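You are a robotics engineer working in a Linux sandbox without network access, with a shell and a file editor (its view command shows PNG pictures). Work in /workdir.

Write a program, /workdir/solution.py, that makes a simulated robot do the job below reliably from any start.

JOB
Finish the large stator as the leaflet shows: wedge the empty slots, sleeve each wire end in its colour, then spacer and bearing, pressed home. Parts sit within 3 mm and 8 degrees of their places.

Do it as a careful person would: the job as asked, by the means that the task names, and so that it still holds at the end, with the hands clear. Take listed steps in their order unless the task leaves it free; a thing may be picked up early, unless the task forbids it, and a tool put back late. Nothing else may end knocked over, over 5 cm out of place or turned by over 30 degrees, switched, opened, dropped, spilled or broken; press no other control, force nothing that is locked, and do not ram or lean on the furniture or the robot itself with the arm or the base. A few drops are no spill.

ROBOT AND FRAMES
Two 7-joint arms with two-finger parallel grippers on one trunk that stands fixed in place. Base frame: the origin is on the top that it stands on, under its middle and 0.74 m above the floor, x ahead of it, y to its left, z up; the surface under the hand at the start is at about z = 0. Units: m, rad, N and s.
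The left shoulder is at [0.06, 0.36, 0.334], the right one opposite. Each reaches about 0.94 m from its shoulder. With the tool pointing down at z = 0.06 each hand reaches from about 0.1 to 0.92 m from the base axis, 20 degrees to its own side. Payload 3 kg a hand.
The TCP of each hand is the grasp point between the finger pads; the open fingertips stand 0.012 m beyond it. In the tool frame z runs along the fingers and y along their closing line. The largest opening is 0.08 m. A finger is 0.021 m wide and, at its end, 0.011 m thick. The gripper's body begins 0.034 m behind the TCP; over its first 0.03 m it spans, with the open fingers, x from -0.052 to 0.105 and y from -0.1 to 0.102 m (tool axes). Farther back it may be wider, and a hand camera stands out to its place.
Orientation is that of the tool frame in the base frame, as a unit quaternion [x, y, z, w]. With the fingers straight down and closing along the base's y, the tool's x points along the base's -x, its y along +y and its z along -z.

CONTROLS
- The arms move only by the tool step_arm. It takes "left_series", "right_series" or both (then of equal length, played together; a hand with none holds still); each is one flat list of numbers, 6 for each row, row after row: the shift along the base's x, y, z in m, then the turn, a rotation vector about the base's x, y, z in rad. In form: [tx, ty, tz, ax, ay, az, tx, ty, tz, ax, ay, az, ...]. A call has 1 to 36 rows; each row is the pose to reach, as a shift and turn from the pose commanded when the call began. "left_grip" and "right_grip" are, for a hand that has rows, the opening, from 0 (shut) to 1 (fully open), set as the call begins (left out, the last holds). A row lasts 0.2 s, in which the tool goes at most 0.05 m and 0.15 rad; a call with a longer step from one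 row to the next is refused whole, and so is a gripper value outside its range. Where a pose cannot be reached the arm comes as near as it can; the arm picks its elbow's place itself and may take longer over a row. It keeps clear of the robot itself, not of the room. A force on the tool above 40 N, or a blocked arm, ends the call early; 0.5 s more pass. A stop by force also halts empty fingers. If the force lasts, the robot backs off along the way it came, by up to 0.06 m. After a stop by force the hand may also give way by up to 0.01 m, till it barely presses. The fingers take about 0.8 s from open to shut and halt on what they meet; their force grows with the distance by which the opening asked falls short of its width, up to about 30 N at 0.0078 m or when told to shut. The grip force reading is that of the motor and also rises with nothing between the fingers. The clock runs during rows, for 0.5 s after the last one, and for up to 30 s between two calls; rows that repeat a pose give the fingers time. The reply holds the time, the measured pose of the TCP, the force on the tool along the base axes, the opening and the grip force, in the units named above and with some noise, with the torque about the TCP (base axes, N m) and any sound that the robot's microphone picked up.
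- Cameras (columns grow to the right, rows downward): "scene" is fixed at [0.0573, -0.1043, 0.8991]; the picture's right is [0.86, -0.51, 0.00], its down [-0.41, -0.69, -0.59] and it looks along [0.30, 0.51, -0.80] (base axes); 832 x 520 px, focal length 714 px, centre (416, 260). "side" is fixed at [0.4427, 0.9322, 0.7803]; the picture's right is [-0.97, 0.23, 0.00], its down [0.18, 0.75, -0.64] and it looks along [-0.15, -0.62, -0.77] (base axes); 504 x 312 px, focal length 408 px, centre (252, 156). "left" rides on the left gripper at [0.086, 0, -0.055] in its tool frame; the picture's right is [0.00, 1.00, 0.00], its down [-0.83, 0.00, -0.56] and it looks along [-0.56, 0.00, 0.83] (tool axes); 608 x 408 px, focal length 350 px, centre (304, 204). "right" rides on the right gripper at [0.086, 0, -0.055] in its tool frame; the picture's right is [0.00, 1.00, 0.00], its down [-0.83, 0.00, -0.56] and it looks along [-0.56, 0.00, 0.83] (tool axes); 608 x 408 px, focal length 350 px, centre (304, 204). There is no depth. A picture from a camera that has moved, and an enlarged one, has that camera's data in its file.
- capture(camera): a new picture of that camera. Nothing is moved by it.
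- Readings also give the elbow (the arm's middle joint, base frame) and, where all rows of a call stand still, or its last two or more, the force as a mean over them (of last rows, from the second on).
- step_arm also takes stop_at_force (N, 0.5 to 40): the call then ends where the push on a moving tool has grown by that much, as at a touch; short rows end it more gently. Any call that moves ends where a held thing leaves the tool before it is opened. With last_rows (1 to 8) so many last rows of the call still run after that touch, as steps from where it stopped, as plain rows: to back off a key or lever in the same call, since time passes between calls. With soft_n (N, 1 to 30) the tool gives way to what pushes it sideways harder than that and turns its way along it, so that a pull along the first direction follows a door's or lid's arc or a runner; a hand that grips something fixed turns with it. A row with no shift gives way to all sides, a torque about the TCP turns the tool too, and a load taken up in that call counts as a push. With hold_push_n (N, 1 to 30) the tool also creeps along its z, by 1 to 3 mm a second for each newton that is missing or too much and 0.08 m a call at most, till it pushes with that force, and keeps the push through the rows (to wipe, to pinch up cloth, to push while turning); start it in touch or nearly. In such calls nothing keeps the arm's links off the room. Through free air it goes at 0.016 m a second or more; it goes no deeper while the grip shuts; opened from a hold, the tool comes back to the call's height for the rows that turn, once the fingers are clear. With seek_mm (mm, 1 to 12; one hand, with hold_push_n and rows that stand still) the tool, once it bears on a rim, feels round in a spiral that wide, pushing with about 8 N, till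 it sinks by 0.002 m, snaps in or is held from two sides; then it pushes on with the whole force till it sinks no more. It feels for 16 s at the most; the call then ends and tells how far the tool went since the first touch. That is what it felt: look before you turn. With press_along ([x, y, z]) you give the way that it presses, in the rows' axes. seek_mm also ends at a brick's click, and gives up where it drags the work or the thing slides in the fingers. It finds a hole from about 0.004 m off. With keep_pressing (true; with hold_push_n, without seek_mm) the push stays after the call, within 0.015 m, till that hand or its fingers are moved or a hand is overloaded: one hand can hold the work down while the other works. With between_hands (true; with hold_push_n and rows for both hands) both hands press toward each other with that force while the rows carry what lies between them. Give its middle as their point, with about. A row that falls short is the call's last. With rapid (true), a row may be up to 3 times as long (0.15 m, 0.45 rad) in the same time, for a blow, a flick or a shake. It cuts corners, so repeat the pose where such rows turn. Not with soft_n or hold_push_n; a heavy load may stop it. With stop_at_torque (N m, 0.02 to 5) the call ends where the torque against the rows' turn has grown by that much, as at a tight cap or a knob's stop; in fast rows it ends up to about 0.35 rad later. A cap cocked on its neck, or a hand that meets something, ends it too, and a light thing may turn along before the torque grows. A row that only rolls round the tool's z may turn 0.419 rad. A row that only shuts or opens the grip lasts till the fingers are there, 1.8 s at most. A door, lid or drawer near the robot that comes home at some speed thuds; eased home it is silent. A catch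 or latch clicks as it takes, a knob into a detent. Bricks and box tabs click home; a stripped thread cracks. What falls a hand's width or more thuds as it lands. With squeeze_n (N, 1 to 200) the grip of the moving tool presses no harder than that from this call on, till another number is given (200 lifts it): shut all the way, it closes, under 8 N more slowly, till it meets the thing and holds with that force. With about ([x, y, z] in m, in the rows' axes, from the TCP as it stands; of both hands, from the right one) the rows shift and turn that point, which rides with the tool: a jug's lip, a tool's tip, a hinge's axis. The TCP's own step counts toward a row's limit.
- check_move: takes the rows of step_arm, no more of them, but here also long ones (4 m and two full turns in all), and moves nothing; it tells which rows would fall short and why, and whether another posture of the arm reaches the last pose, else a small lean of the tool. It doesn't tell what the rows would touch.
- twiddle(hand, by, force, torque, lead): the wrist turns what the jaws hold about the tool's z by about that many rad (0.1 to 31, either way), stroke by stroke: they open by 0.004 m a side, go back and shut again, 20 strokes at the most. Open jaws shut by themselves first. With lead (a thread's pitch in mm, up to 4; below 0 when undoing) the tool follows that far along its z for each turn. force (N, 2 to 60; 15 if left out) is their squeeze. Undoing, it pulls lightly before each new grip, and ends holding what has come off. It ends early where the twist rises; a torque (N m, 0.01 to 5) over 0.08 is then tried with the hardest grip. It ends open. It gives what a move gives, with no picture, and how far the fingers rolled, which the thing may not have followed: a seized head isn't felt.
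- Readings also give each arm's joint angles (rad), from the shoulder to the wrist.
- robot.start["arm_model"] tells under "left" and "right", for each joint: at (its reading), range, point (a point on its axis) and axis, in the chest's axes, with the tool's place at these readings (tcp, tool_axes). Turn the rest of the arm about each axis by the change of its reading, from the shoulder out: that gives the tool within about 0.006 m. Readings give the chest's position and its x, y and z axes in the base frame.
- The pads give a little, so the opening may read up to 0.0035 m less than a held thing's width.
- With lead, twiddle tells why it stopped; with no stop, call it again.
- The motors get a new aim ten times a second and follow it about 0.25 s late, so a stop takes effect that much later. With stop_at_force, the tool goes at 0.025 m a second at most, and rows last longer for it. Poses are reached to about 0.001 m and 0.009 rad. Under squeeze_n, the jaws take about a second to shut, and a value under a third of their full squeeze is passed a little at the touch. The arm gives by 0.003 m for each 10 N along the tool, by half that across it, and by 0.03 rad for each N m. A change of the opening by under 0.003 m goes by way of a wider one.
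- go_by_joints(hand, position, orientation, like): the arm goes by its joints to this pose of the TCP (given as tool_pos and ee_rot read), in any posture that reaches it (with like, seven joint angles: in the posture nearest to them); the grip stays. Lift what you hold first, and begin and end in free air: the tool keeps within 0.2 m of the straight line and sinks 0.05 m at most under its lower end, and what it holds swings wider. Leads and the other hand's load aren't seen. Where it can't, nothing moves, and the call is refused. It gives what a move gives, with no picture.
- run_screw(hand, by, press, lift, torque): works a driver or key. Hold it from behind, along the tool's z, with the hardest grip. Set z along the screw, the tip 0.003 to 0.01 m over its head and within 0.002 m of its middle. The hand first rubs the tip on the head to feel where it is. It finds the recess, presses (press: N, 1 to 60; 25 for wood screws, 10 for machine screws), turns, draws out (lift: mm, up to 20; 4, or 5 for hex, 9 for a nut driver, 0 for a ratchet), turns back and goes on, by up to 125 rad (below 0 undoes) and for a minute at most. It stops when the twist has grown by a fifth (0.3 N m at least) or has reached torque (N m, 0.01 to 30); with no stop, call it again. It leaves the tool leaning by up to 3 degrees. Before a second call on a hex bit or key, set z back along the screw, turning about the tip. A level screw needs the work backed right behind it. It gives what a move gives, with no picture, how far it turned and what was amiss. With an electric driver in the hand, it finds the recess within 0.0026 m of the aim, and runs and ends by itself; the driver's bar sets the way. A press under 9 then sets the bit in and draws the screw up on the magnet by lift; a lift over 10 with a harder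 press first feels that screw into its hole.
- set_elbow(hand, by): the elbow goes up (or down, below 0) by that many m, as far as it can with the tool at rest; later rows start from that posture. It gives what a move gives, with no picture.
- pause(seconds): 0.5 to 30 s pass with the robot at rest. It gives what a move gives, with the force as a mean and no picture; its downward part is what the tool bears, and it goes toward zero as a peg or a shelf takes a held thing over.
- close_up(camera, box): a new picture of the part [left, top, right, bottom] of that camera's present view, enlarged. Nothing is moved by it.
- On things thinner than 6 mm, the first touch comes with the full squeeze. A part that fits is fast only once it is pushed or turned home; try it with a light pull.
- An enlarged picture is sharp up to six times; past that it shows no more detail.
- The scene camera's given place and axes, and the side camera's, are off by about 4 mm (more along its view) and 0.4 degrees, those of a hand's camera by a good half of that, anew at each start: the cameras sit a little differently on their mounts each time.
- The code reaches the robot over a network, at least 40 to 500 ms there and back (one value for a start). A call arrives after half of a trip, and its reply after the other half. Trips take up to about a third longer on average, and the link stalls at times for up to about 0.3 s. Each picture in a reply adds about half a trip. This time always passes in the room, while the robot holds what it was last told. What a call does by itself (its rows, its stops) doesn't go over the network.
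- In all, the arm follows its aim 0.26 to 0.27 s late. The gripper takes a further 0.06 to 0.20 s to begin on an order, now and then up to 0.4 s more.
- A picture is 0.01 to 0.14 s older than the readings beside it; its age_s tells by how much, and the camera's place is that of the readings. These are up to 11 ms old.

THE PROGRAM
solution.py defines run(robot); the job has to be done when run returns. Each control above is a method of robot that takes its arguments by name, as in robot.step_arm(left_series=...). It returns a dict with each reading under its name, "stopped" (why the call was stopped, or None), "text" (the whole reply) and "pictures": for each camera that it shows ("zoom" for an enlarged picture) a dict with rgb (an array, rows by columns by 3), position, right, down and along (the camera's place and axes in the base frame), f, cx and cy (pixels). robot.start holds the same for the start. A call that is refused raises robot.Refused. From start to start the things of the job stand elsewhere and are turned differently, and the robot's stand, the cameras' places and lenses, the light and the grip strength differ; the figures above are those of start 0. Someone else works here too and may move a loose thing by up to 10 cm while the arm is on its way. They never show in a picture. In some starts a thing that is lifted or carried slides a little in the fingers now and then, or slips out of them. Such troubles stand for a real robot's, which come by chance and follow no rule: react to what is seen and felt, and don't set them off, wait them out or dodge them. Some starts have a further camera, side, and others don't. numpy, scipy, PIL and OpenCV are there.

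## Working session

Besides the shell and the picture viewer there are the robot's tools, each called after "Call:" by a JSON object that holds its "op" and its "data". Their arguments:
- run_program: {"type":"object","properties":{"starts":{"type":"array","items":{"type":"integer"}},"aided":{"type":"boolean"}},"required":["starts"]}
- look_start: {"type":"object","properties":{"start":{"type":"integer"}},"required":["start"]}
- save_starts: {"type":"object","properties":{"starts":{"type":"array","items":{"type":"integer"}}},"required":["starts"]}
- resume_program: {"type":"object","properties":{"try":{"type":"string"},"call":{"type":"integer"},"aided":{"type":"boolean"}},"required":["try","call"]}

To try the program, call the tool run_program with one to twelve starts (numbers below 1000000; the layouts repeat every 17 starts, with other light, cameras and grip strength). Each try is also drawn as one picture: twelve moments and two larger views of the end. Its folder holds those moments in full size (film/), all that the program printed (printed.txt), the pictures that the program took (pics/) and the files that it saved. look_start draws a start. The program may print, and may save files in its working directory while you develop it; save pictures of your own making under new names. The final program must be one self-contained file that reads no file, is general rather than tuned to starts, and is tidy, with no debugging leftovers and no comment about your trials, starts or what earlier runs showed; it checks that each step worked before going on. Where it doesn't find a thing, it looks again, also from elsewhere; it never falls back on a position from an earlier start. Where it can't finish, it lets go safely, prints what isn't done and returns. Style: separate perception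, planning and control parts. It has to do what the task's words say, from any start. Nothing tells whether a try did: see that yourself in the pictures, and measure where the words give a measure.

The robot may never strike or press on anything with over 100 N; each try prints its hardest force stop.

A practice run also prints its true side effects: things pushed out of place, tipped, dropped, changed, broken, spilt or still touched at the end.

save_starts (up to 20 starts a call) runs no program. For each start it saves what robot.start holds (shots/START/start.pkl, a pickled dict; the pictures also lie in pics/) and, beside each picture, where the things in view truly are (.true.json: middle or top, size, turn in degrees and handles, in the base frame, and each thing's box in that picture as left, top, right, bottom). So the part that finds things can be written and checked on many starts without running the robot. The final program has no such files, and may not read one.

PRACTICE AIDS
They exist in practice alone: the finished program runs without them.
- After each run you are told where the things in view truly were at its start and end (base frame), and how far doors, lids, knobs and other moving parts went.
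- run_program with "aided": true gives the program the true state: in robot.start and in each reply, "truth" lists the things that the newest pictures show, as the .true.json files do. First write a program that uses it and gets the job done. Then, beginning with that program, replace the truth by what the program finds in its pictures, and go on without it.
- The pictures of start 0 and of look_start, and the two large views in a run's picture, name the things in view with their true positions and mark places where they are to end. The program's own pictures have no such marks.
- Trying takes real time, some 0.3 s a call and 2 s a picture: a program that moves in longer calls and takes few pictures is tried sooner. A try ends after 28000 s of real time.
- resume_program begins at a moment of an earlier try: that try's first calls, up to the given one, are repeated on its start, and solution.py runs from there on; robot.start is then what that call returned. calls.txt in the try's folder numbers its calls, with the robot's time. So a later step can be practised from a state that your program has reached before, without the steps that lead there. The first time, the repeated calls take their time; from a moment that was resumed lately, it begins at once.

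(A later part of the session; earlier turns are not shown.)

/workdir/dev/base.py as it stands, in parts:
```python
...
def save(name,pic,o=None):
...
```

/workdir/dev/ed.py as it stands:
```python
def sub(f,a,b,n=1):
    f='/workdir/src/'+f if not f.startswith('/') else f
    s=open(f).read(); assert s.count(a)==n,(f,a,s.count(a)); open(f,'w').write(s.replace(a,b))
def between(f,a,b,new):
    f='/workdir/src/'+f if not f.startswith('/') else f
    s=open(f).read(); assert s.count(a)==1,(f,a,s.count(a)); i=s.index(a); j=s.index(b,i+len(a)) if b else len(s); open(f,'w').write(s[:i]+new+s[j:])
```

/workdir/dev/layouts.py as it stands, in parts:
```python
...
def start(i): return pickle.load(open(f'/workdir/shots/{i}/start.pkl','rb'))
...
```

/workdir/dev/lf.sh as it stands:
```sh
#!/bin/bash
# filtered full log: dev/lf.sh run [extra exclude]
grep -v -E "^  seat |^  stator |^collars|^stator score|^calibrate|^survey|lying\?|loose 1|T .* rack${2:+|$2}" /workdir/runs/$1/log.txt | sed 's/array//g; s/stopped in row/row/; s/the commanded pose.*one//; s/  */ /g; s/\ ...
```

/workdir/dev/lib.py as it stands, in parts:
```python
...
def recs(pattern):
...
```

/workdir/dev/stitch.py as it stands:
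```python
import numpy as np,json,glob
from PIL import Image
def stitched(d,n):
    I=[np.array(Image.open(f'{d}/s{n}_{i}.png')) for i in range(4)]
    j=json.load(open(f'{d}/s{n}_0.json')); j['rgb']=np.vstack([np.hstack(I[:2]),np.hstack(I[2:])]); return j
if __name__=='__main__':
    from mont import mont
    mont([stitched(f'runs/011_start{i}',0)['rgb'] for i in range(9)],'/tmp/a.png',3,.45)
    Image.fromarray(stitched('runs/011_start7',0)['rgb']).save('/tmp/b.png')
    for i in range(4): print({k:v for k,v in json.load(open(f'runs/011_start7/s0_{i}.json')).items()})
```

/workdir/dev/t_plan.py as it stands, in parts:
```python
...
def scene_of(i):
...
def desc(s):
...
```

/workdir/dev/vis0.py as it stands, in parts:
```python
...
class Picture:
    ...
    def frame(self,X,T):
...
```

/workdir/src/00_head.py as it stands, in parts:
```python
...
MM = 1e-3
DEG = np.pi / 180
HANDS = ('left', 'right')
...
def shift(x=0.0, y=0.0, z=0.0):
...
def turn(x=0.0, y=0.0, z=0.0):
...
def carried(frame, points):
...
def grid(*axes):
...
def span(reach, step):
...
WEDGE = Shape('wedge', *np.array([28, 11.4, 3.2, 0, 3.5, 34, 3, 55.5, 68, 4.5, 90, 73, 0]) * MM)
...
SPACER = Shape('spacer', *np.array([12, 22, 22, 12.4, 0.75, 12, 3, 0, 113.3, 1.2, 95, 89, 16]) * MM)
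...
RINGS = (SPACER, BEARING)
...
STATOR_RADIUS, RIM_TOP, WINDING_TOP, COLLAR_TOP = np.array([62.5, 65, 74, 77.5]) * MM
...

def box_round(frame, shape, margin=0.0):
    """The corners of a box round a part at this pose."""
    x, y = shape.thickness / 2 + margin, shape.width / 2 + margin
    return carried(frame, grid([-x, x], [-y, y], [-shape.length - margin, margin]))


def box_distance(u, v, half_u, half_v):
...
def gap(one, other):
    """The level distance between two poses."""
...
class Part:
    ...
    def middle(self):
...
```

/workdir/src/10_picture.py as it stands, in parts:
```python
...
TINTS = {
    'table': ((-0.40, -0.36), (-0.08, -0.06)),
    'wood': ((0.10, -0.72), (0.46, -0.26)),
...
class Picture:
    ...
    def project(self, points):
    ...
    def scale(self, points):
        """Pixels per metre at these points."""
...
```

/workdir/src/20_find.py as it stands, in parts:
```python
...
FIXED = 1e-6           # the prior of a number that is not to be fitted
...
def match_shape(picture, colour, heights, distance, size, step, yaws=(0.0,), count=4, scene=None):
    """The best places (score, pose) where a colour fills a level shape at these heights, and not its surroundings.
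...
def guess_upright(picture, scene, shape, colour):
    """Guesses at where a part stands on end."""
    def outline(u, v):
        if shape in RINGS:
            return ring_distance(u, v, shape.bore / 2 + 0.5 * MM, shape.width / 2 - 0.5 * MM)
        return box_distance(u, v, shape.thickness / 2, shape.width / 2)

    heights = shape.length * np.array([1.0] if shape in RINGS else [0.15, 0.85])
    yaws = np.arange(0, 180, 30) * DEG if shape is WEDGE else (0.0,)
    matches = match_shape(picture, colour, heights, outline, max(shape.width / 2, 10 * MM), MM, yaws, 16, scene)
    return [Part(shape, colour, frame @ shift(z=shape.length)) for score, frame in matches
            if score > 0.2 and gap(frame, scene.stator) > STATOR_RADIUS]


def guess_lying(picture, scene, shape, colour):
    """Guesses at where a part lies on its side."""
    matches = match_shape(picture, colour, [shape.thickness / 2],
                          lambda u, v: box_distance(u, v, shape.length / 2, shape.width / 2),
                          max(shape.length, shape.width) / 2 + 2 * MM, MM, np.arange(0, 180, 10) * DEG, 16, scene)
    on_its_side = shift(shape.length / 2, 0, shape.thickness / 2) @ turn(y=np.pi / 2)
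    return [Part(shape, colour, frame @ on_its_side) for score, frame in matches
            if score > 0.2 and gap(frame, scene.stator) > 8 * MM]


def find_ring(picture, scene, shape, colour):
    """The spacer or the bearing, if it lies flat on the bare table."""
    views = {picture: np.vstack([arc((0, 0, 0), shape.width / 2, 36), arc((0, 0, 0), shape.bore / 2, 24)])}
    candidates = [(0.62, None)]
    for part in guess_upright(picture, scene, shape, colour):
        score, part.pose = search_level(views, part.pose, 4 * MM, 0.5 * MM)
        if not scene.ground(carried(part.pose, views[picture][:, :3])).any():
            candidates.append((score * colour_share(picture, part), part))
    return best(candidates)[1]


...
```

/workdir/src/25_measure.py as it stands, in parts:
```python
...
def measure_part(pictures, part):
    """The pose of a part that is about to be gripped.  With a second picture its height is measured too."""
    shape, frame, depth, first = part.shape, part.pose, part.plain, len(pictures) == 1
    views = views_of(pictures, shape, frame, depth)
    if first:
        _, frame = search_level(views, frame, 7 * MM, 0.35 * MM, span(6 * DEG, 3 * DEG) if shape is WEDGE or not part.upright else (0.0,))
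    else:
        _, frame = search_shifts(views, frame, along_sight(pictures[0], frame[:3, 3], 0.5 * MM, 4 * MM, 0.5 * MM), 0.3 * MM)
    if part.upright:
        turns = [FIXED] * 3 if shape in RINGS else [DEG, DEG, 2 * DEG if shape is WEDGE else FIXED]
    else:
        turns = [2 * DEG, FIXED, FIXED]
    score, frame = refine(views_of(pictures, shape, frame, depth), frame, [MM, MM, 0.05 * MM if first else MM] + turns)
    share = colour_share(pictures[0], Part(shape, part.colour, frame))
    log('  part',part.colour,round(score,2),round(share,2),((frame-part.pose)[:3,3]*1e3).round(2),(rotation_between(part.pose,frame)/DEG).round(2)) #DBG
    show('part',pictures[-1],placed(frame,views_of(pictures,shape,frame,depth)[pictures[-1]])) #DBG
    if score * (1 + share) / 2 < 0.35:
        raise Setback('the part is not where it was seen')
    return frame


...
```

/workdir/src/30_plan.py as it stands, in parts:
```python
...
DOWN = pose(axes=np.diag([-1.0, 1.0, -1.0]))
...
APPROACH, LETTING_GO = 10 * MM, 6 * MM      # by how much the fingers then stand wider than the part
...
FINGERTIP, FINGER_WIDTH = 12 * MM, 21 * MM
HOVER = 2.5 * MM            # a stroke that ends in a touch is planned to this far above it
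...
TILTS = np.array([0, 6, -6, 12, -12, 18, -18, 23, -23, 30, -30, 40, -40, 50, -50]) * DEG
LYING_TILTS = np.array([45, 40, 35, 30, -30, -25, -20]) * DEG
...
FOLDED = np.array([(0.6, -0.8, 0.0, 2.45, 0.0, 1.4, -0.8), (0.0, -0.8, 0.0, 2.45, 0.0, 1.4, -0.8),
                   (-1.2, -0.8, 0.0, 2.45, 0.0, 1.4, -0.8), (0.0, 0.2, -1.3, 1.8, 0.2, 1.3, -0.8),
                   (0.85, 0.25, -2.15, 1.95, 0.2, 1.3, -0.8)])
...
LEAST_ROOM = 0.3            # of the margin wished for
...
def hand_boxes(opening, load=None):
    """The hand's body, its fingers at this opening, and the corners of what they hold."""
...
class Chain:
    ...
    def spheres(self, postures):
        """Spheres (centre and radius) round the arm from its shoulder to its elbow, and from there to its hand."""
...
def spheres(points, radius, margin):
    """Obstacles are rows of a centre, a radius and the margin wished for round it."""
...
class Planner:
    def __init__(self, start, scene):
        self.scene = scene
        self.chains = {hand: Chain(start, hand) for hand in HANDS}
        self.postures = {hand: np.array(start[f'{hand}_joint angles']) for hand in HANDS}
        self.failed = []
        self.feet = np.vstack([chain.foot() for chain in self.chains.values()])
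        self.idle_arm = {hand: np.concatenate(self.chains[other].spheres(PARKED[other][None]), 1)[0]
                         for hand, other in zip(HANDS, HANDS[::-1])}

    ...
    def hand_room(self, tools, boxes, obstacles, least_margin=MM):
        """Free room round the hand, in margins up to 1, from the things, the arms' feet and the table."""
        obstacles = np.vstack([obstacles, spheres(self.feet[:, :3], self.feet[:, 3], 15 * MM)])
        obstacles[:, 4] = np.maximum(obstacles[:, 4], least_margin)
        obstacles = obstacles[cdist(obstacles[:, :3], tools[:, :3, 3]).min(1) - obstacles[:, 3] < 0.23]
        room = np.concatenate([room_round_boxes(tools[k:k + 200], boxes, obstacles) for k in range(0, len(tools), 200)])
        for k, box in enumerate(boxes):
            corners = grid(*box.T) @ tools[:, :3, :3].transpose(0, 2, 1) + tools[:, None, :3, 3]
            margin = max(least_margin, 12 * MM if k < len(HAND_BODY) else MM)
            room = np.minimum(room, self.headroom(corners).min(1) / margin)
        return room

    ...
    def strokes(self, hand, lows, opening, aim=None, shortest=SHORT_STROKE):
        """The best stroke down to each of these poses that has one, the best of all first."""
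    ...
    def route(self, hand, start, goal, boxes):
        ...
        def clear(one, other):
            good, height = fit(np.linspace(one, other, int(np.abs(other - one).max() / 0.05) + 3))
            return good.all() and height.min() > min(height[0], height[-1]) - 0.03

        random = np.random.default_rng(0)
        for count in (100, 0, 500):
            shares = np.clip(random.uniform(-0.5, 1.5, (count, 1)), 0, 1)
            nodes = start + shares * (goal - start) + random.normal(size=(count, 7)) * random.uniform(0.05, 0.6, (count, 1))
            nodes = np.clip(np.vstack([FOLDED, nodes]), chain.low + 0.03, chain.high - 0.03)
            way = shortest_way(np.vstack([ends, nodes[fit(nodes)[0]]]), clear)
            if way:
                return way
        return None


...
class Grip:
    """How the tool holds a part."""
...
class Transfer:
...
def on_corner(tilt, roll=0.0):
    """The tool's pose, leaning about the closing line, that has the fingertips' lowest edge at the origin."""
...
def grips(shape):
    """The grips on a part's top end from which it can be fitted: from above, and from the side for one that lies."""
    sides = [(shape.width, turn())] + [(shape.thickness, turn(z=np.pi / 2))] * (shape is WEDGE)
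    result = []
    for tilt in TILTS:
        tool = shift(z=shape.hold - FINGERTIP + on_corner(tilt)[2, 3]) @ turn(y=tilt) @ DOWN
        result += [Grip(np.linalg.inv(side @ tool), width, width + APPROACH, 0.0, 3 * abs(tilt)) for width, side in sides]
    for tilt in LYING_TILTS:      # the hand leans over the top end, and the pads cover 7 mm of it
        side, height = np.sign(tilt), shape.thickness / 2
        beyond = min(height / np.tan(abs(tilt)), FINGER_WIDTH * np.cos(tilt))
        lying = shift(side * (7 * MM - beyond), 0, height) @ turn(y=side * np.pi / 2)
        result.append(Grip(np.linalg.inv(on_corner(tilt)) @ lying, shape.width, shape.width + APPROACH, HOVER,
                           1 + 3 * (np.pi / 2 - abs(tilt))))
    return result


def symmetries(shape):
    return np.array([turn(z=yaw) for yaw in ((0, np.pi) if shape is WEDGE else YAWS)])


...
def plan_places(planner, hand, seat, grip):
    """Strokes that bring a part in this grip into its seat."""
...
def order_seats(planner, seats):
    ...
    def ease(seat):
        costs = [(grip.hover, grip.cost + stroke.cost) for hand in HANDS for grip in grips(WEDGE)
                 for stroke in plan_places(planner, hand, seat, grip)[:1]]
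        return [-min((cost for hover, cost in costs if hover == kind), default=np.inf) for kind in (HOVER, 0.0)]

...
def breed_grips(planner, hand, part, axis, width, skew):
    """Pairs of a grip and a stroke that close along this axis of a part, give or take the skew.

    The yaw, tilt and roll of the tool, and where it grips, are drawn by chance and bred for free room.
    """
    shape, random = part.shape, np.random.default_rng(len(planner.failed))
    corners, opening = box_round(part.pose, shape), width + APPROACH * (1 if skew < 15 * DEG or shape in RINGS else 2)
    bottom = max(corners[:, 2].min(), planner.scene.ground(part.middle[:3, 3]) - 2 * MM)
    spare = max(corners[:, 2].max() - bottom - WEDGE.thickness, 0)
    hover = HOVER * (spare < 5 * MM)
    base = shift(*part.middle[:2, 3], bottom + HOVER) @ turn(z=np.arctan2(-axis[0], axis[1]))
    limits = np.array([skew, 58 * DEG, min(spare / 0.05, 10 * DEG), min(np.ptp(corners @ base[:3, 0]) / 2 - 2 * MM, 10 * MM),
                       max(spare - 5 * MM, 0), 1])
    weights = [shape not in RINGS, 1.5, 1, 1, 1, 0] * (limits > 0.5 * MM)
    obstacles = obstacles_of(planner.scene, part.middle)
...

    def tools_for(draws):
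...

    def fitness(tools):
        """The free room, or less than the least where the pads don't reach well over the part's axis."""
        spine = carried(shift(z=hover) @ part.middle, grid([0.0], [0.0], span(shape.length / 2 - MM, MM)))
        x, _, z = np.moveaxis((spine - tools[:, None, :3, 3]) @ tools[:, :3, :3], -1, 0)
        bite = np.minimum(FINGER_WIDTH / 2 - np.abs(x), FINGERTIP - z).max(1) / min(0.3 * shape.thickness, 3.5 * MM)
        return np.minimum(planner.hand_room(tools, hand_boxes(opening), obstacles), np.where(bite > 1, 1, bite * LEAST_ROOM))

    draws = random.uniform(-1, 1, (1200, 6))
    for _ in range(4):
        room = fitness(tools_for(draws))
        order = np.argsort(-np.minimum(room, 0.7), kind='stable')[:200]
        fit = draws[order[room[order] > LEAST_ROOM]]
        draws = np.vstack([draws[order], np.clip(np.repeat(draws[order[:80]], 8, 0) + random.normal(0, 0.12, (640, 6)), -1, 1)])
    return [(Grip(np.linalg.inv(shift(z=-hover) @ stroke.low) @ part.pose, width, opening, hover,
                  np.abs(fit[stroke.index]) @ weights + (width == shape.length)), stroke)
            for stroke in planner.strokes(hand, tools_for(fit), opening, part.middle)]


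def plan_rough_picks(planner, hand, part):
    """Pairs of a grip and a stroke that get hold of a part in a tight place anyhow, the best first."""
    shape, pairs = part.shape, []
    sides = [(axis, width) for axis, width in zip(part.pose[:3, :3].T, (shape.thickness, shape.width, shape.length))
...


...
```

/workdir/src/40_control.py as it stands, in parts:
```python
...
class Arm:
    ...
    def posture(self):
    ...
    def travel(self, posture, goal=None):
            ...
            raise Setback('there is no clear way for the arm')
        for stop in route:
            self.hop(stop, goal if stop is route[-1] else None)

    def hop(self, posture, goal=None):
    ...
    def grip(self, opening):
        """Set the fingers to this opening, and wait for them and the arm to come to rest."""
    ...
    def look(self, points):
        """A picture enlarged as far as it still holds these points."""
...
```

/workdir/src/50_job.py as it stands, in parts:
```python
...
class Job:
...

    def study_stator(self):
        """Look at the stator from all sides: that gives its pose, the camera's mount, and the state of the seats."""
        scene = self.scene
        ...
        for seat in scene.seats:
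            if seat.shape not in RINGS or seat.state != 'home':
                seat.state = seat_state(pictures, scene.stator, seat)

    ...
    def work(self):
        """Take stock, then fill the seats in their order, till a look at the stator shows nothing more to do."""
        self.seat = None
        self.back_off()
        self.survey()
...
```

```bash
cd /workdir; grep -v -E "^  seat|^collars" runs/034_start7/log.txt | cut -c1-330
```

```text
stator score 0.71
calibrate [-2.77  0.91 -0.   -0.   -0.   -2.18  0.4  -3.01  4.31 -0.   -1.35  2.31] [0.74, 0.78, 0.81, 0.79]
survey [('white', array([0.289, 0.312])), ('white', array([0.283, 0.351])), ('white', array([0.278, 0.391])), ('white', array([0.273, 0.431])), ('yellow', array([ 0.188, -0.001])), ('black', array([0.165, 0.031])), ('red', array([0.142, 0.064])), ('blue', array([0.119, 0.097])), ('brass', array([0.128, 0.256])), ('steel', array(
spacer [0.128 0.256 0.006] 0.1242370689719688 -57.07495046044022
left False 20 0 no stroke -3.38
left False 20 -15 no stroke -3.47
left False 20 15 no stroke -3.47
left False 35 0 no stroke -1.82
left False 35 -15 no stroke -1.93
left False 35 15 no stroke -1.93
left False 50 0 no stroke -2.13
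left False 50 -15 no stroke -2.13
left False 50 15 no stroke -1.01
left False 65 0 no stroke -2.13
left False 65 -15 no stroke -2.13
left False 65 15 no stroke -2.13
  refused [ 0.717 -0.429  0.037  2.951  0.026  0.62   1.773] [ 1.174 -0.033 -0.613  3.007 -1.753 -0.546 -0.203]
  refused [ 0.995 -0.232 -0.349  2.971 -0.923  0.045  0.829] [ 1.174 -0.033 -0.613  3.007 -1.753 -0.546 -0.203]
  refused [ 1.031 -0.131 -0.428  2.985 -1.361 -0.253  0.339] [ 1.174 -0.033 -0.613  3.007 -1.753 -0.546 -0.203]
  refused [ 1.031 -0.131 -0.428  2.985 -1.361 -0.253  0.339] [ 1.103 -0.082 -0.52   2.996 -1.557 -0.399  0.068]
  other posture [ 0.689 -0.072 -0.101  2.99  -1.566 -0.431  0.087] [ 1.103 -0.082 -0.52   2.996 -1.557 -0.399  0.068]
  refused [ 0.689 -0.072 -0.101  2.99  -1.566 -0.431  0.087] [ 1.174 -0.033 -0.613  3.007 -1.753 -0.546 -0.203]
  refused [ 0.689 -0.072 -0.101  2.99  -1.566 -0.431  0.087] [ 0.932 -0.053 -0.357  2.998 -1.66  -0.488 -0.058]
  STOP stopped in row 3 (left hand): the arm was blocked (arm near the robot's body); the commanded pose is now the measured one [0.174 0.08  0.154] [0.159 0.084 0.154]
  other posture [ 0.682 -0.07  -0.105  3.004 -1.58  -0.463 -0.002] [ 0.932 -0.053 -0.357  2.998 -1.66  -0.488 -0.058]
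left True -20 0 travel the arm did not get there (stopped in row 3 (left hand): the arm was blocked (arm near the robot's body); the commanded pose is now the measured one)
left True -20 -15 room -0.71 left hand would fall short: row 6, 7, 8, 9, 10, 11, 12, 13, 14, 15, 16, 17, 18, 19, 20, 21 (row 6: the arm would meet the robot's body; short by 0.004 m and 0.0 rad; no clear posture reaches the last pose from here; it does with the tool turned by [0.506, 0.157, 0.0] rad about the base axes)
left True -20 15 room -0.71 left hand would fall short: row 6, 7, 8, 9, 10, 11, 12, 13, 14, 15, 16, 17, 18, 19, 20, 21 (row 6: the arm would meet the robot's body; short by 0.004 m and 0.0 rad; no clear posture reaches the last pose from here; it does with the tool turned by [0.349, 0.384, 0.0] rad about the base axes)
  no route left [1.632, 0.555, -0.913, 2.812, -2.222, -0.541, -0.935] [-1.083, 1.618, 1.201, 2.927, -1.46, 1.926, -2.198]
left True -35 0 travel there is no clear way for the arm
left True -35 -15 no stroke -0.99
left True -35 15 no stroke -1.57
left True -50 0 no stroke -3.42
left True -50 -15 no stroke -3.42
left True -50 15 no stroke -3.42
  no route left [1.632, 0.555, -0.913, 2.812, -2.222, -0.541, -0.935] [0.85, 0.25, -2.15, 1.95, 0.2, 1.3, -0.8]
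```

```bash
cd /workdir; cat > /tmp/e5.py <<'E'
exec(open('/workdir/dev/ed.py').read())
sub('30_plan.py',"""    hover = HOVER * (spare < 5 * MM)
    base = shift(*part.middle[:2, 3], bottom + HOVER) @""","""    hover = HOVER * (spare < 5 * MM)
    base = shift(*part.middle[:2, 3], bottom + max(hover, 0.6 * MM)) @""")
sub('30_plan.py',"""                       max(spare - 5 * MM, 0), 1])
    weights = [shape not in RINGS, 1.5, 1, 1, 1, 0] * (limits > 0.5 * MM)""","""                       0 if hover else spare - 3 * MM, 1])
    weights = [shape not in RINGS, 1.5, 1, 1, 0.5, 0] * (limits > 0.5 * MM)""")
sub('30_plan.py',"np.vstack([FOLDED, nodes])","np.vstack([FOLDED, *self.trails[hand][-8:], nodes])")
sub('30_plan.py',"        self.failed = []\n","        self.trails = {hand: [] for hand in HANDS}      # the postures that each arm has been through\n        self.failed = []\n")
sub('40_control.py',"""        for stop in route:
""","""        for stop in route:
            self.planner.trails[self.hand].append(self.posture)
""")
E
python3 /tmp/e5.py; cat > dev/t_rough.py <<'E'
exec(open('/workdir/dev/t_plan.py').read().split("if __name__")[0])
for i,dx in eval(sys.argv[1]):
    sc=scene_of(i); pl=Planner(start(i),sc)
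    sc.parts=[p for p in sc.parts if p.shape in RINGS]; part=[p for p in sc.parts if p.shape is SPACER][0]; part.pose=shift(*np.array(dx)*MM)@part.pose
    for s in sc.seats[:8]: s.state='home'
    for hand in HANDS:
        t=time.time(); P=plan_rough_picks(pl,hand,part)
        print(i,dx,hand,len(P),*[(round(g.cost,1),round(s.cost,1),desc(s),(g.held[:3,3]*1e3).round(1),round(s.low[2,3]*1e3),s.posture.round(1)) for g,s in P[:1]],'%.0fs'%(time.time()-t),flush=True)
E
(python3 dev/t_rough.py "[(7,(0,0)),(7,(2,0)),(7,(-1,2))]" > /tmp/p0.txt 2>&1 & python3 dev/t_rough.py "[(12,(0,0)),(15,(0,0)),(7,(-4,17))]" > /tmp/p1.txt 2>&1; wait); cat /tmp/p0.txt /tmp/p1.txt | sed 's/array//g; s/  */ /g'
```

```text
7 (0, 0) left 0 2s
7 (0, 0) right 0 2s
7 (2, 0) left 0 2s
7 (2, 0) right 1 (1.8, 3.2, ' 122/-31', ([ 0.5, -3.3, 7.6]), 19, ([ 1.1, 0.3, 0.4, 2.2, 0.8, 0.2, -1.4])) 2s
7 (-1, 2) left 0 2s
7 (-1, 2) right 0 2s
12 (0, 0) left 33 (1.2, 1.5, ' 3/ 7', ([-0.5, -0.7, 6.7]), 19, ([-0.4, -0. , -0. , 2.5, 0.1, 0.8, -0.4])) 4s
12 (0, 0) right 0 4s
15 (0, 0) left 367 (1.7, 0.4, ' 34/ 15', ([-6.7, -2.8, 6.6]), 20, ([ 0.1, -0.3, -0. , 2.9, 0.4, 0.8, 0.4])) 5s
15 (0, 0) right 361 (1.6, 0.3, '-131/ 12', ([-4.2, 2.2, 7.5]), 20, ([ 1.2, 0.7, -0. , 1.6, -0.2, 0.8, -2.7])) 5s
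7 (-4, 17) left 0 2s
7 (-4, 17) right 0 2s
```

```bash
cd /workdir; cat > /tmp/e6.py <<'E'
exec(open('/workdir/dev/ed.py').read())
between('30_plan.py',"    def fitness(tools):","def plan_rough_picks(",'''    def fitness(tools):
        """The free room, or less where the pads don't reach well over the part's axis."""
        spine = carried(shift(z=hover) @ part.middle, grid([0.0], [0.0], span(shape.length / 2 - MM, MM)))
        x, _, z = np.moveaxis((spine - tools[:, None, :3, 3]) @ tools[:, :3, :3], -1, 0)
        bite = np.minimum(FINGER_WIDTH / 2 - np.abs(x), FINGERTIP - z).max(1) / min(0.3 * shape.thickness, 2 * MM)
        grasp = np.where((bite > 1) & bool(hover), 1, bite * LEAST_ROOM)
        return np.minimum(planner.hand_room(tools, hand_boxes(opening), obstacles), np.minimum(grasp, 0.7))

    draws = random.uniform(-1, 1, (1200, 6))
    for _ in range(6):
        scores = fitness(tools_for(draws))
        order = np.argsort(-scores, kind='stable')[:200]
        fit, scores = (array[order[scores[order] > LEAST_ROOM]] for array in (draws, scores))
        young = np.repeat(draws[order[:80]], 8, 0) + random.normal(size=(640, 6)) * random.uniform(0.01, 0.15, (640, 1))
        draws = np.vstack([draws[order], np.clip(young, -1, 1)])
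    costs = np.abs(fit) @ weights + 6 * (0.7 - scores) + (width == shape.length)
    return [(Grip(np.linalg.inv(shift(z=-hover) @ stroke.low) @ part.pose, width, opening, hover, costs[stroke.index]), stroke)
            for stroke in planner.strokes(hand, tools_for(fit), opening, part.middle)]


''')
sub('30_plan.py',"spheres(self.feet[:, :3], self.feet[:, 3], 15 * MM)","spheres(self.feet[:, :3], self.feet[:, 3] - 2 * MM, 15 * MM)")
E
python3 /tmp/e6.py; (python3 dev/t_rough.py "[(7,(0,0)),(7,(2,0)),(7,(-1,2))]" > /tmp/p0.txt 2>&1 & python3 dev/t_rough.py "[(12,(0,0)),(15,(0,0)),(7,(-2,3))]" > /tmp/p1.txt 2>&1; wait); cat /tmp/p0.txt /tmp/p1.txt | sed 's/array//g; s/  */ /g'
```

```text
7 (0, 0) left 0 4s
7 (0, 0) right 157 (3.4, 2.7, ' 117/-31', ([-0.4, -3. , 7.9]), 19, ([ 1.1, 0.3, 0.4, 2.2, 0.8, 0.2, -1.3])) 4s
7 (2, 0) left 1 (3.8, 8.0, ' 118/-29', ([-1.7, -3.8, 8.2]), 18, ([ 0.7, 0.5, 0.4, 2.7, 2.9, -0.6, 0.3])) 4s
7 (2, 0) right 202 (3.1, 2.5, ' 120/-31', ([-0.1, -3.3, 7.9]), 19, ([ 1.1, 0.3, 0.4, 2.2, 0.8, 0.2, -1.4])) 4s
7 (-1, 2) left 0 4s
7 (-1, 2) right 24 (3.8, 3.0, ' 123/-32', ([-0.3, -3.8, 8.6]), 19, ([ 1.1, 0.3, 0.3, 2.2, 0.9, 0.3, -1.5])) 4s
12 (0, 0) left 200 (1.7, 1.6, ' 2/ 8', ([-1.2, -0.7, 6.8]), 19, ([-0.4, -0. , -0. , 2.5, 0.1, 0.8, -0.4])) 6s
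12 (0, 0) right 0 5s
15 (0, 0) left 385 (1.6, 1.3, ' 38/ 11', ([-5. , -3.2, 6.4]), 19, ([-0.1, -0.4, 0.2, 2.9, 0.5, 0.7, 0.4])) 6s
15 (0, 0) right 382 (1.1, 0.7, ' 42/ 1', ([ 0.3, -0.9, 6.1]), 18, ([ 1.2, 0.8, -0. , 1.3, -0.1, 1.2, 0.5])) 6s
7 (-2, 3) left 0 3s
7 (-2, 3) right 1 (4.4, 3.3, ' 115/-32', ([-1.4, -3.1, 8.9]), 19, ([ 1. , 0.3, 0.5, 2.2, 0.8, 0.2, -1.3])) 3s
```

```bash
cd /workdir; cat > /tmp/v2.py <<'E'
exec(open('/workdir/dev/lib.py').read())
def crop(pic,c,size=.05,n=240):
    u=pic.project(np.array(c)); k=pic.scale(np.array(c))*size/2
    M=np.array([[n/2/k,0,n/2-u[0]*n/2/k],[0,n/2/k,n/2-u[1]*n/2/k]])
    return cv2.warpAffine(np.clip(pic.rgb,0,255).astype(np.uint8),M,(n,n),flags=cv2.INTER_CUBIC)
rows=[]
for run,col,c in (('033_start0','white',(.52,.608,.006)),('033_start3','brass',(.376,.245,.006)),('033_start1','yellow',(.406,.245,.03)),('033_start4','red',(.316,.378,.09)),('033_start8','brass',(.364,.129,.08))):
    R=[(n,r) for n,r in recs(run+'/r*_search') if r['seat'].colour==col][:5]
    print([n[-11:-7] for n,_ in R])
    row=[crop(r['picture'],c,.08) for _,r in R]; row+=[np.zeros_like(row[0])]*(5-len(row)); rows.append(np.hstack(row))
Image.fromarray(np.vstack(rows)).save('/tmp/v1.png')
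E
python3 /tmp/v2.py; W=200 dev/lf.sh 033_start3 "pose-aim|HEARD|other posture" | sed -n '/brass spacer/,$p' | head -40;  W=200 dev/lf.sh 033_start1 "pose-aim|HEARD|other posture" | sed -n '/DROP yellow/,/brass/p' | head -30
```

```text
['r015', 'r020']
['r062', 'r067']
['r031', 'r032', 'r043']
['r054', 'r057', 'r058', 'r059', 'r066']
['r099', 'r104', 'r107', 'r108']
 brass spacer left 0.88 tilt 6 6 w 22 t 556.4
 part brass 0.0 0.0 [4.2 -7. 0.] [0. 0. 0.]
SETBACK brass spacer the part is not where it was seen t 571.7 tcp [0.397 0.228 0.066] w 0.0315
 brass spacer left 1.19 tilt 0 0 w 22 t 618.8
 part brass 0.8 0.17 [-0.15 -0.44 0.] [0. -0. 0.]
 pick err [-0.05 0.04 0.3] False [0.4 1.2 -0.2]
 part brass 0.78 0.17 [-0.06 0.06 0.11] [-0. -0. -0.]
 width 0.0205 [0. -0.5 -0.4]
 held0 [0.04 0. 0.19] [0. 0.2 -0.]
FORCED DROP brass [0.376 0.245 0.18]
SETBACK brass spacer forced t 658.5 tcp [0.376 0.245 0.18] w 0.0499
 guesses [(0.43, 'U', ([0.356, 0.185])), (0.36, 'U', ([0.266, 0.184])), (0.3, 'L', ([0.316, 0.19])), (0.3, 'L', ([0.128, 0.058]))]
 loose 3 brass [0.28] 1.0 [0.356 0.184 0.005] axis [0. 0.03 1.] y [-0. 1. -0.03]
 loose 3 brass [0.2] 0.88 [0.263 0.183 0.002] axis [-0.33 0.2 0.92] y [0.5 0.86 -0.01]
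 guesses [(0.91, 'U', ([0.376, 0.245])), (0.64, 'L', ([0.362, 0.189])), (0.49, 'L', ([0.362, 0.175])), (0.44, 'L', ([0.375, 0.242]))]
 loose 3 brass [0.82] 1.0 [0.376 0.245 0.005] axis [-0.05 -0.07 1.] y [-0. 1. 0.07]
 brass spacer left 1.12 tilt 0 0 w 22 t 787.9
 part brass 0.79 1.0 [-0.34 0.02 0.01] [0. 0. -0.]
 pick err [0.15 0.18 0.4] False [-0.5 -0.2 0.4]
 part brass 0.76 1.0 [0.96 0.55 1.73] [0. -0. 0.]
 width 0.0209 [-0.4 0.4 0.8]
 held0 [0.87 0. -1.23] [0. -0.4 0.]
 held spacer False (0.73, ([-0.06, -0.05, -0.11]), ([-0., 0.7, 0.])) (0.73, ([-0.06, -0.05, -0.1]), ([-0., 0.7, 0.]))
 TRUE-est [-0.2 -0.1 -0.5] tilt 0 est tilt 0.7
 entry [0. 0.] [0.09 -0.01 -1.68] True [1.2 0. -0.3]
press brass spacer -0.04 True False tilt 0
 no route left [0.988, -0.271, -0.084, 2.768, -0.473, 0.836, -0.833] [0.85, 0.25, -2.15, 1.95, 0.2, 1.3, -0.8]
END [] t 888.1
FORCED DROP yellow [0.407 0.245 0.181]
SETBACK yellow sleeve forced t 251.1 tcp [0.408 0.246 0.181] w 0.0505
 guesses [(0.34, 'U', ([0.406, 0.247])), (0.0, 'L', ([0.421, 0.583])), (0.0, 'U', ([0.409, 0.577])), (0.1, 'L', ([0.337, 0.433]))]
 guesses [(0.84, 'U', ([0.406, 0.246])), (0.24, 'L', ([0.407, 0.237])), (0.0, 'L', ([0.411, 0.215])), (0.09, 'L', ([0.329, 0.435]))]
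 loose 3 yellow [0.78] 0.98 [0.406 0.245 0.029] axis [-0. 0. 1.] y [-0.5 0.87 -0.]
 yellow sleeve left 3.74 tilt -18 -18 w 7 t 330.8
 part yellow 0.55 0.33 [-0.3 -0.59 0.] [-0.31 0.93 0.]
 pick err [-0.25 -0.02 0.43] False [0. -0.4 0.]
 part yellow 0.48 0.33 [0.25 0.21 0.24] [-0.23 0.15 0.]
SETBACK yellow sleeve the part is not where it was seen t 354.1 tcp [0.406 0.244 0.046] w 0.0164
 guesses [(0.69, 'U', ([0.406, 0.245])), (0.06, 'L', ([0.413, 0.587])), (0.01, 'U', ([0.426, 0.569])), (0.09, 'L', ([0.338, 0.432]))]
 loose 3 yellow [0.74] 1.0 [0.406 0.245 0.029] axis [-0. 0.01 1.] y [0.87 0.5 -0.]
 yellow sleeve left 3.72 tilt 18 18 w 7 t 427.0
 part yellow 0.68 1.0 [0.48 0.36 0.] [0. -0.27 0.]
 pick err [-0.49 0.22 -0.48] False [-0.1 0.2 0.1]
 part yellow 0.64 1.0 [0.11 0.05 -0.27] [0.06 -0.23 0.]
 width 0.0057 [0. 0.2 -0.1]
 held0 [-0.38 -0. -0.24] [-0. -0.5 0.]
 held sleeve False (0.56, ([-0.02, 0.11, 0.08]), ([-0.3, -0.1, -0.])) (0.58, ([-0.04, 0.09, 0.19]), ([-0.3, -0.2, -0.]))
 TRUE-est [-0.1 -0.1 0.8] tilt 1 est tilt 0.2
 entry [0. 0.] [0.29 0.38 -4.28] False [0. 0.5 0.4]
 held sleeve True (0.54, ([-0.04, -0.01, 0.12]), ([-0.1, -0., -0.])) (0.56, ([-0.05, -0.02, 0.19]), ([-0.1, -0.2, 0.]))
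 TRUE-est [-0.6 -0.1 1.5] tilt 1 est tilt 0.3
 aside [0.27 0.51 -10.5]
 down [-0.3 0.09 -36.9] False [0.2 -0.2 0.2]
 brass spacer left 1.05 tilt 18 18 w 22 t 480.6
```

View /tmp/v1.png

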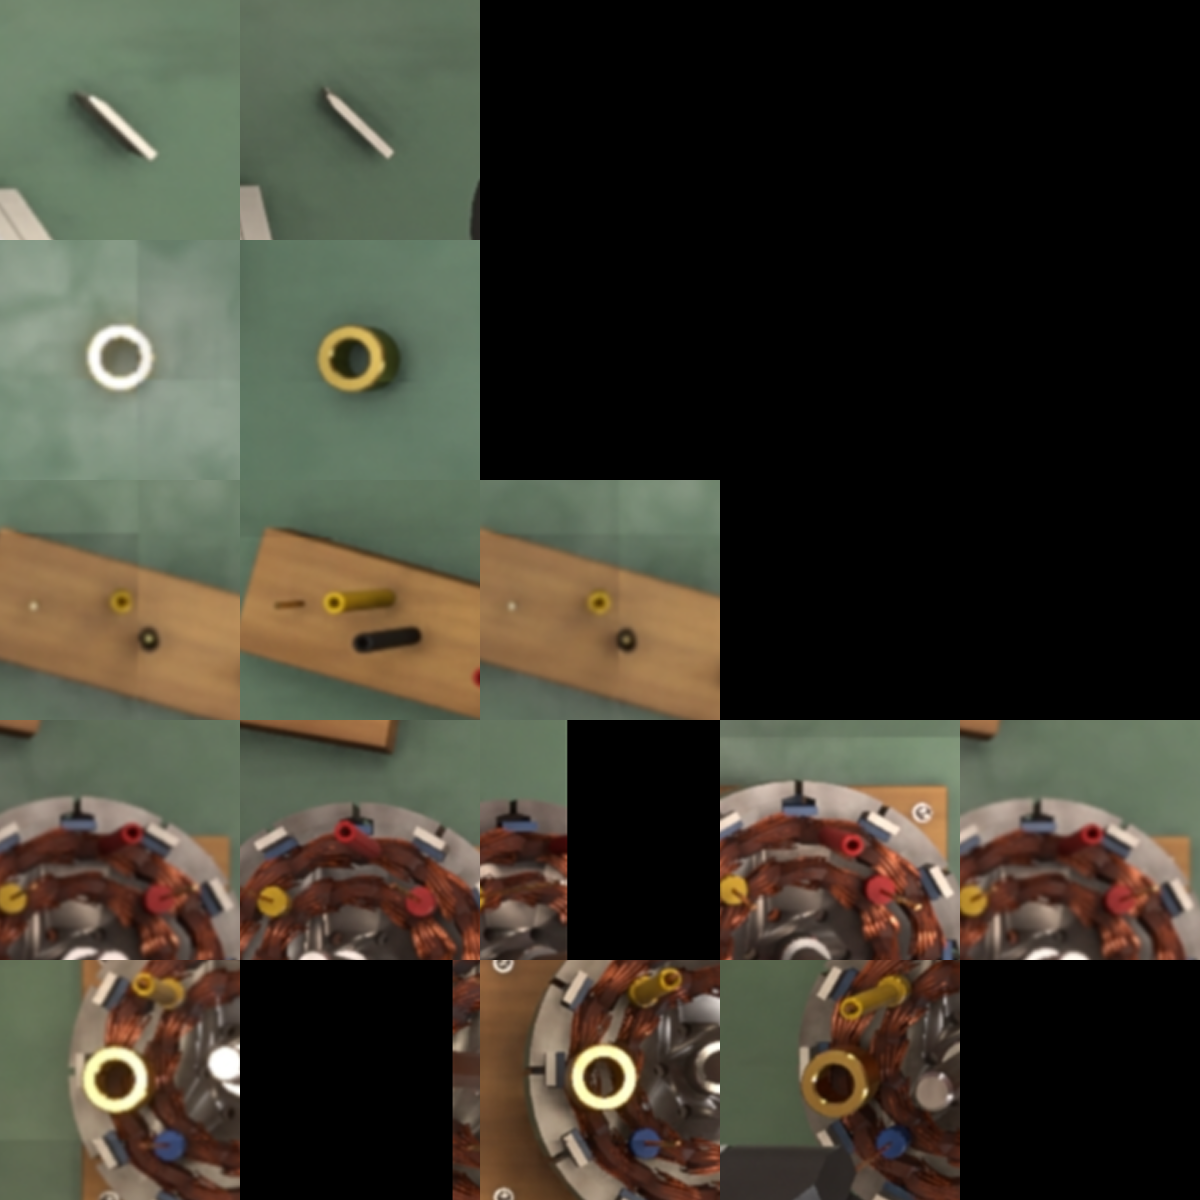

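```bash
cd /workdir; grep -H "^  part " runs/02[6-9]*/log.txt runs/03*/log.txt | awk '{s=$4*(1+$5)/2; if (s<0.5 || $5<0.8) print $1,$3,$4,$5}' | sed 's/runs.//; s/.log.txt://' | paste - - - ; ls runs/033_start1/ | grep -E "d03[3-9]" | tr '\n' ' '; python3 dev/mont.py /tmp/v1.png 3 0.6 runs/033_start1/d03[4-7]_part.jpg $(ls runs/033_start3/d0[45]*_part.jpg | tail -4)
```

```text
026_start19 steel 0.77 0.67	026_start21 black 0.76 0.76	026_start21 brass 0.8 0.62
026_start26 black 0.72 0.71	026_start27 brass 0.0 0.0	027_start23 black 0.11 0.0
028_start3 white 0.41 0.95	028_start3 white 0.41 0.95	028_start3 white 0.34 0.76
028_start3 white 0.34 0.81	028_start3 white 0.45 0.9	028_start3 white 0.29 0.9
028_start3 white 0.34 0.43	028_start3 white 0.48 0.95	028_start3 white 0.45 0.95
028_start3 white 0.36 0.86	028_start3 white 0.29 0.81	028_start3 steel 0.84 0.71
028_start3 steel 0.8 0.71	029_start17 black 0.76 0.29	029_start17 black 0.17 0.33
029_start24 black 0.14 0.0	033_start0 blue 0.43 1.0	033_start0 blue 0.37 1.0
033_start0 blue 0.31 1.0	033_start1 yellow 0.55 0.33	033_start1 yellow 0.48 0.33
033_start3 brass 0.0 0.0	033_start3 brass 0.8 0.17	033_start3 brass 0.78 0.17
d033_loose.jpg d034_part.jpg d035_part.jpg d036_setback.jpg d037_survey.jpg d038_calib.jpg d039_calib.jpg 
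```

View /tmp/v1.png

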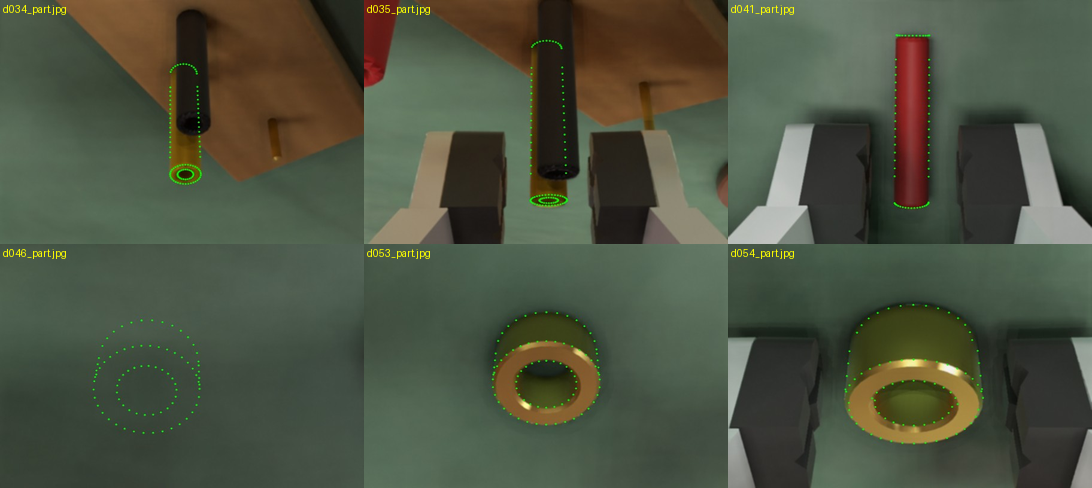

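```bash
cd /workdir; cat > /tmp/e7.py <<'E'
exec(open('/workdir/dev/ed.py').read())
sub('10_picture.py',"'table': ((-0.40, -0.36), (-0.08, -0.06)),","'table': ((-0.40, -0.36), (-0.07, -0.02)),")
sub('20_find.py',"if score > 0.2 and gap(frame, scene.stator) > STATOR_RADIUS]","if score > 0.2 and gap(frame, scene.stator) > (STATOR_RADIUS if shape is WEDGE else 12 * MM)]")
between('20_find.py',"def guess_lying(","def find_ring(",'''def guess_lying(picture, scene, shape, colour):
    """Guesses at where a part lies on its side, or a wedge on its edge."""
    guesses = []
    for roll, height, width in sides_of(shape):
        matches = match_shape(picture, colour, [max(height / 2, height - 3.3 * MM) if shape is WEDGE else height / 2],
                              lambda u, v: box_distance(u, v, shape.length / 2, width / 2),
                              max(shape.length, width) / 2 + 2 * MM, MM, np.arange(0, 180, 10) * DEG, 12, scene)
        lying = shift(shape.length / 2, 0, height / 2) @ turn(y=np.pi / 2) @ roll
        guesses += [Part(shape, colour, frame @ lying) for score, frame in matches
                    if score > 0.2 and gap(frame, scene.stator) > 8 * MM]
    return guesses


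''')
sub('20_find.py',"[max(height / 2, height - 3.3 * MM) if shape is WEDGE else height / 2]","[height if shape is WEDGE else height / 2]")
sub('00_head.py',"def box_round(",'''def sides_of(shape):
    """The ways in which a part can lie: its turn about its length, and its height and width then."""
    on_edge = [(turn(z=np.pi / 2), shape.width, shape.thickness)]
    return [(turn(), shape.thickness, shape.width)] + on_edge * (shape is WEDGE)


def box_round(''')
between('30_plan.py',"    sides = [(shape.width, turn())]","def symmetries(",'''    result = []
    for roll, height, width in sides_of(shape):
        for tilt in TILTS:
            tool = shift(z=shape.hold - FINGERTIP + on_corner(tilt)[2, 3]) @ turn(y=tilt) @ DOWN
            result.append(Grip(np.linalg.inv(roll @ tool), width, width + APPROACH, 0.0, 3 * abs(tilt)))
        for tilt in LYING_TILTS:      # the hand leans over the top end, and the pads cover 7 mm of it
            side = np.sign(tilt)
            beyond = min(height / 2 / np.tan(abs(tilt)), FINGER_WIDTH * np.cos(tilt))
            lying = shift(side * (7 * MM - beyond), 0, height / 2) @ turn(y=side * np.pi / 2) @ roll
            result.append(Grip(np.linalg.inv(on_corner(tilt)) @ lying, width, width + APPROACH, HOVER,
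                               1 + 3 * (np.pi / 2 - abs(tilt))))
    return result


''')
sub('30_plan.py',"""for hand in HANDS for grip in grips(WEDGE)
                 for stroke in plan_places(planner, hand, seat, grip)[:1]]""","""for hand in HANDS for grip in grips(WEDGE)
                 if not grip.hover or grip.width == WEDGE.width for stroke in plan_places(planner, hand, seat, grip)[:1]]""")
sub('25_measure.py',"        turns = [2 * DEG, FIXED, FIXED]\n","        turns = np.where(np.abs(frame[2, :3]) > 0.7, 2 * DEG, FIXED)\n")
sub('25_measure.py',"[MM, MM, 0.05 * MM if first else MM] + turns)","[MM, MM, 0.05 * MM if first else MM, *turns])")
sub('50_job.py','''    def study_stator(self):
        """Look at the stator from all sides: that gives its pose, the camera's mount, and the state of the seats."""''','''    def study_stator(self, final=False):
        """Look at the stator from all sides: that gives its pose, the camera's mount, and the state of the seats.

        A fallen part may hide a seat, so those that are done are doubted only at the final look.
        """''')
sub('50_job.py',"if seat.shape not in RINGS or seat.state != 'home':","if seat.state != 'home' or (final and seat.shape not in RINGS):")
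sub('50_job.py',"                self.seat = None\n                self.study_stator()","                self.seat = None\n                self.study_stator(final=True)")
E
python3 /tmp/e7.py; cat dev/t_guess.py
```

```text
exec(open('/workdir/dev/lib.py').read())
log=lambda *a:None
import itertools
for name,r in itertools.islice(recs(sys.argv[1]),int(sys.argv[2]),None,int(sys.argv[3])):
    seat,scene,p=r['seat'],r['scene'],r['picture']
    T=[t for t in r['truth'] if (seat.shape.name in t['name'] and 'rack' not in t['name'] and (seat.shape is not SLEEVE or seat.colour in t['name'])) and np.hypot(*(np.array(t['centre'][:2])-scene.stator[:2,3]))>.058]
    t0=time.time()
    G=guess_lying(p,scene,seat.shape,seat.colour)+guess_upright(p,scene,seat.shape,seat.colour); t1=time.time()
    G=sorted((measure_loose([p],g) for g in G),key=lambda g:-g[0])
    def d(g): return min([np.linalg.norm(g.middle[:2,3]-t['centre'][:2])*1e3 for t in T],default=999)
    print(name,seat.colour,[(t['centre'],t.get('tilt')) for t in T],len(G),' '.join('%s%.2f%s'%('U' if g.upright else 'L',s,'*%.0f'%d(g) if d(g)<15 else '') for s,g in G[:6]),'%.1fs %.1fs'%(t1-t0,time.time()-t1),flush=True)
```

```bash
cd /workdir; cat > /tmp/t8.py <<'E'
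exec(open('/workdir/dev/t_plan.py').read().split("if __name__")[0])
for i in (0,1,3,5,7):
    sc=scene_of(i); pl=Planner(start(i),sc); sc.parts=[p for p in sc.parts if p.shape is not WEDGE]
    s=''
    for seat in sc.seats[:4]:
        for w in (WEDGE.width,WEDGE.thickness):
            C=[(round(g.cost+st.cost,1),h[0],round(np.arcsin(st.low[2,0])/DEG)) for h in HANDS for g in grips(WEDGE) if g.hover and g.width==w for st in plan_places(pl,h,seat,g)[:1]]
            s+=' %d%s:%s'%(seat.angle/DEG,'wt'[w<.005],min(C) if C else '-')
    print(i,s,flush=True)
E
python3 /tmp/t8.py > /tmp/p0.txt 2>&1 &
sed -i "s/ and np.hypot(\*(np.array(t\['centre'\]\[:2\])-scene.stator\[:2,3\]))>.058\]/]/; s/\[(t\['centre'\],t.get('tilt')) for t in T\],//" dev/t_guess.py; for p in '033_start0/r015_search' '033_start3/r062_search' '033_start4/r05*_search' '033_start8/r099_search' '033_start8/r107_search' '033_start0/r08*_search' '033_start6/r015_search' '033_start7/r01*_search'; do python3 dev/t_guess.py "$p" 0 1; done; wait; cat /tmp/p0.txt
```

```text
033_start0/r015_search white 30 L0.62 L0.61 L0.59 L0.59 L0.57 L0.56 5.5s 2.2s
033_start3/r062_search brass 27 U0.96*1 U0.43 U0.37 L0.32 L0.32 L0.31 2.5s 1.3s
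033_start4/r054_search red 11 U0.59*0 U0.55 L0.25 L0.14*7 L0.13 L0.13 3.3s 0.9s
033_start4/r057_search red 9 U0.66*0 U0.19 L0.18 L0.16*5 L0.08 L0.07*15 3.1s 0.8s
033_start4/r058_search red 5 U0.31 U0.25 L0.10 L0.06 L0.00 3.1s 0.5s
033_start4/r059_search red 10 U0.69*0 L0.31 L0.27*6 L0.10 U0.10 U0.09 3.4s 1.0s
033_start8/r099_search brass 27 U0.88*1 L0.48 U0.34 U0.33 L0.30 L0.28 2.8s 1.7s
033_start8/r107_search brass 27 U0.94*1 U0.34 U0.32 L0.29 U0.28 L0.27 3.0s 1.7s
033_start0/r086_search blue 4 U0.60*0 L0.23*5 L0.11*13 U0.00 3.0s 0.5s
033_start0/r087_search blue 5 U0.69*0 L0.22 L0.06*10 L0.00 U0.00 3.1s 0.6s
033_start6/r015_search white 31 L0.93*1 U0.68*2 L0.59 L0.59 U0.58 L0.54 4.6s 2.3s
033_start7/r019_search white 32 L0.95*1 L0.57 L0.55 L0.51 L0.50 L0.50 5.8s 2.6s
Traceback (most recent call last):
  File "/tmp/t8.py", line 8, in <module>
    s+=' %d%s:%s'%(seat.angle/DEG,'wt'[w<.005],min(C) if C else '-')
                                  ~~~~^^^^^^^^
TypeError: string indices must be integers, not 'numpy.bool'
```

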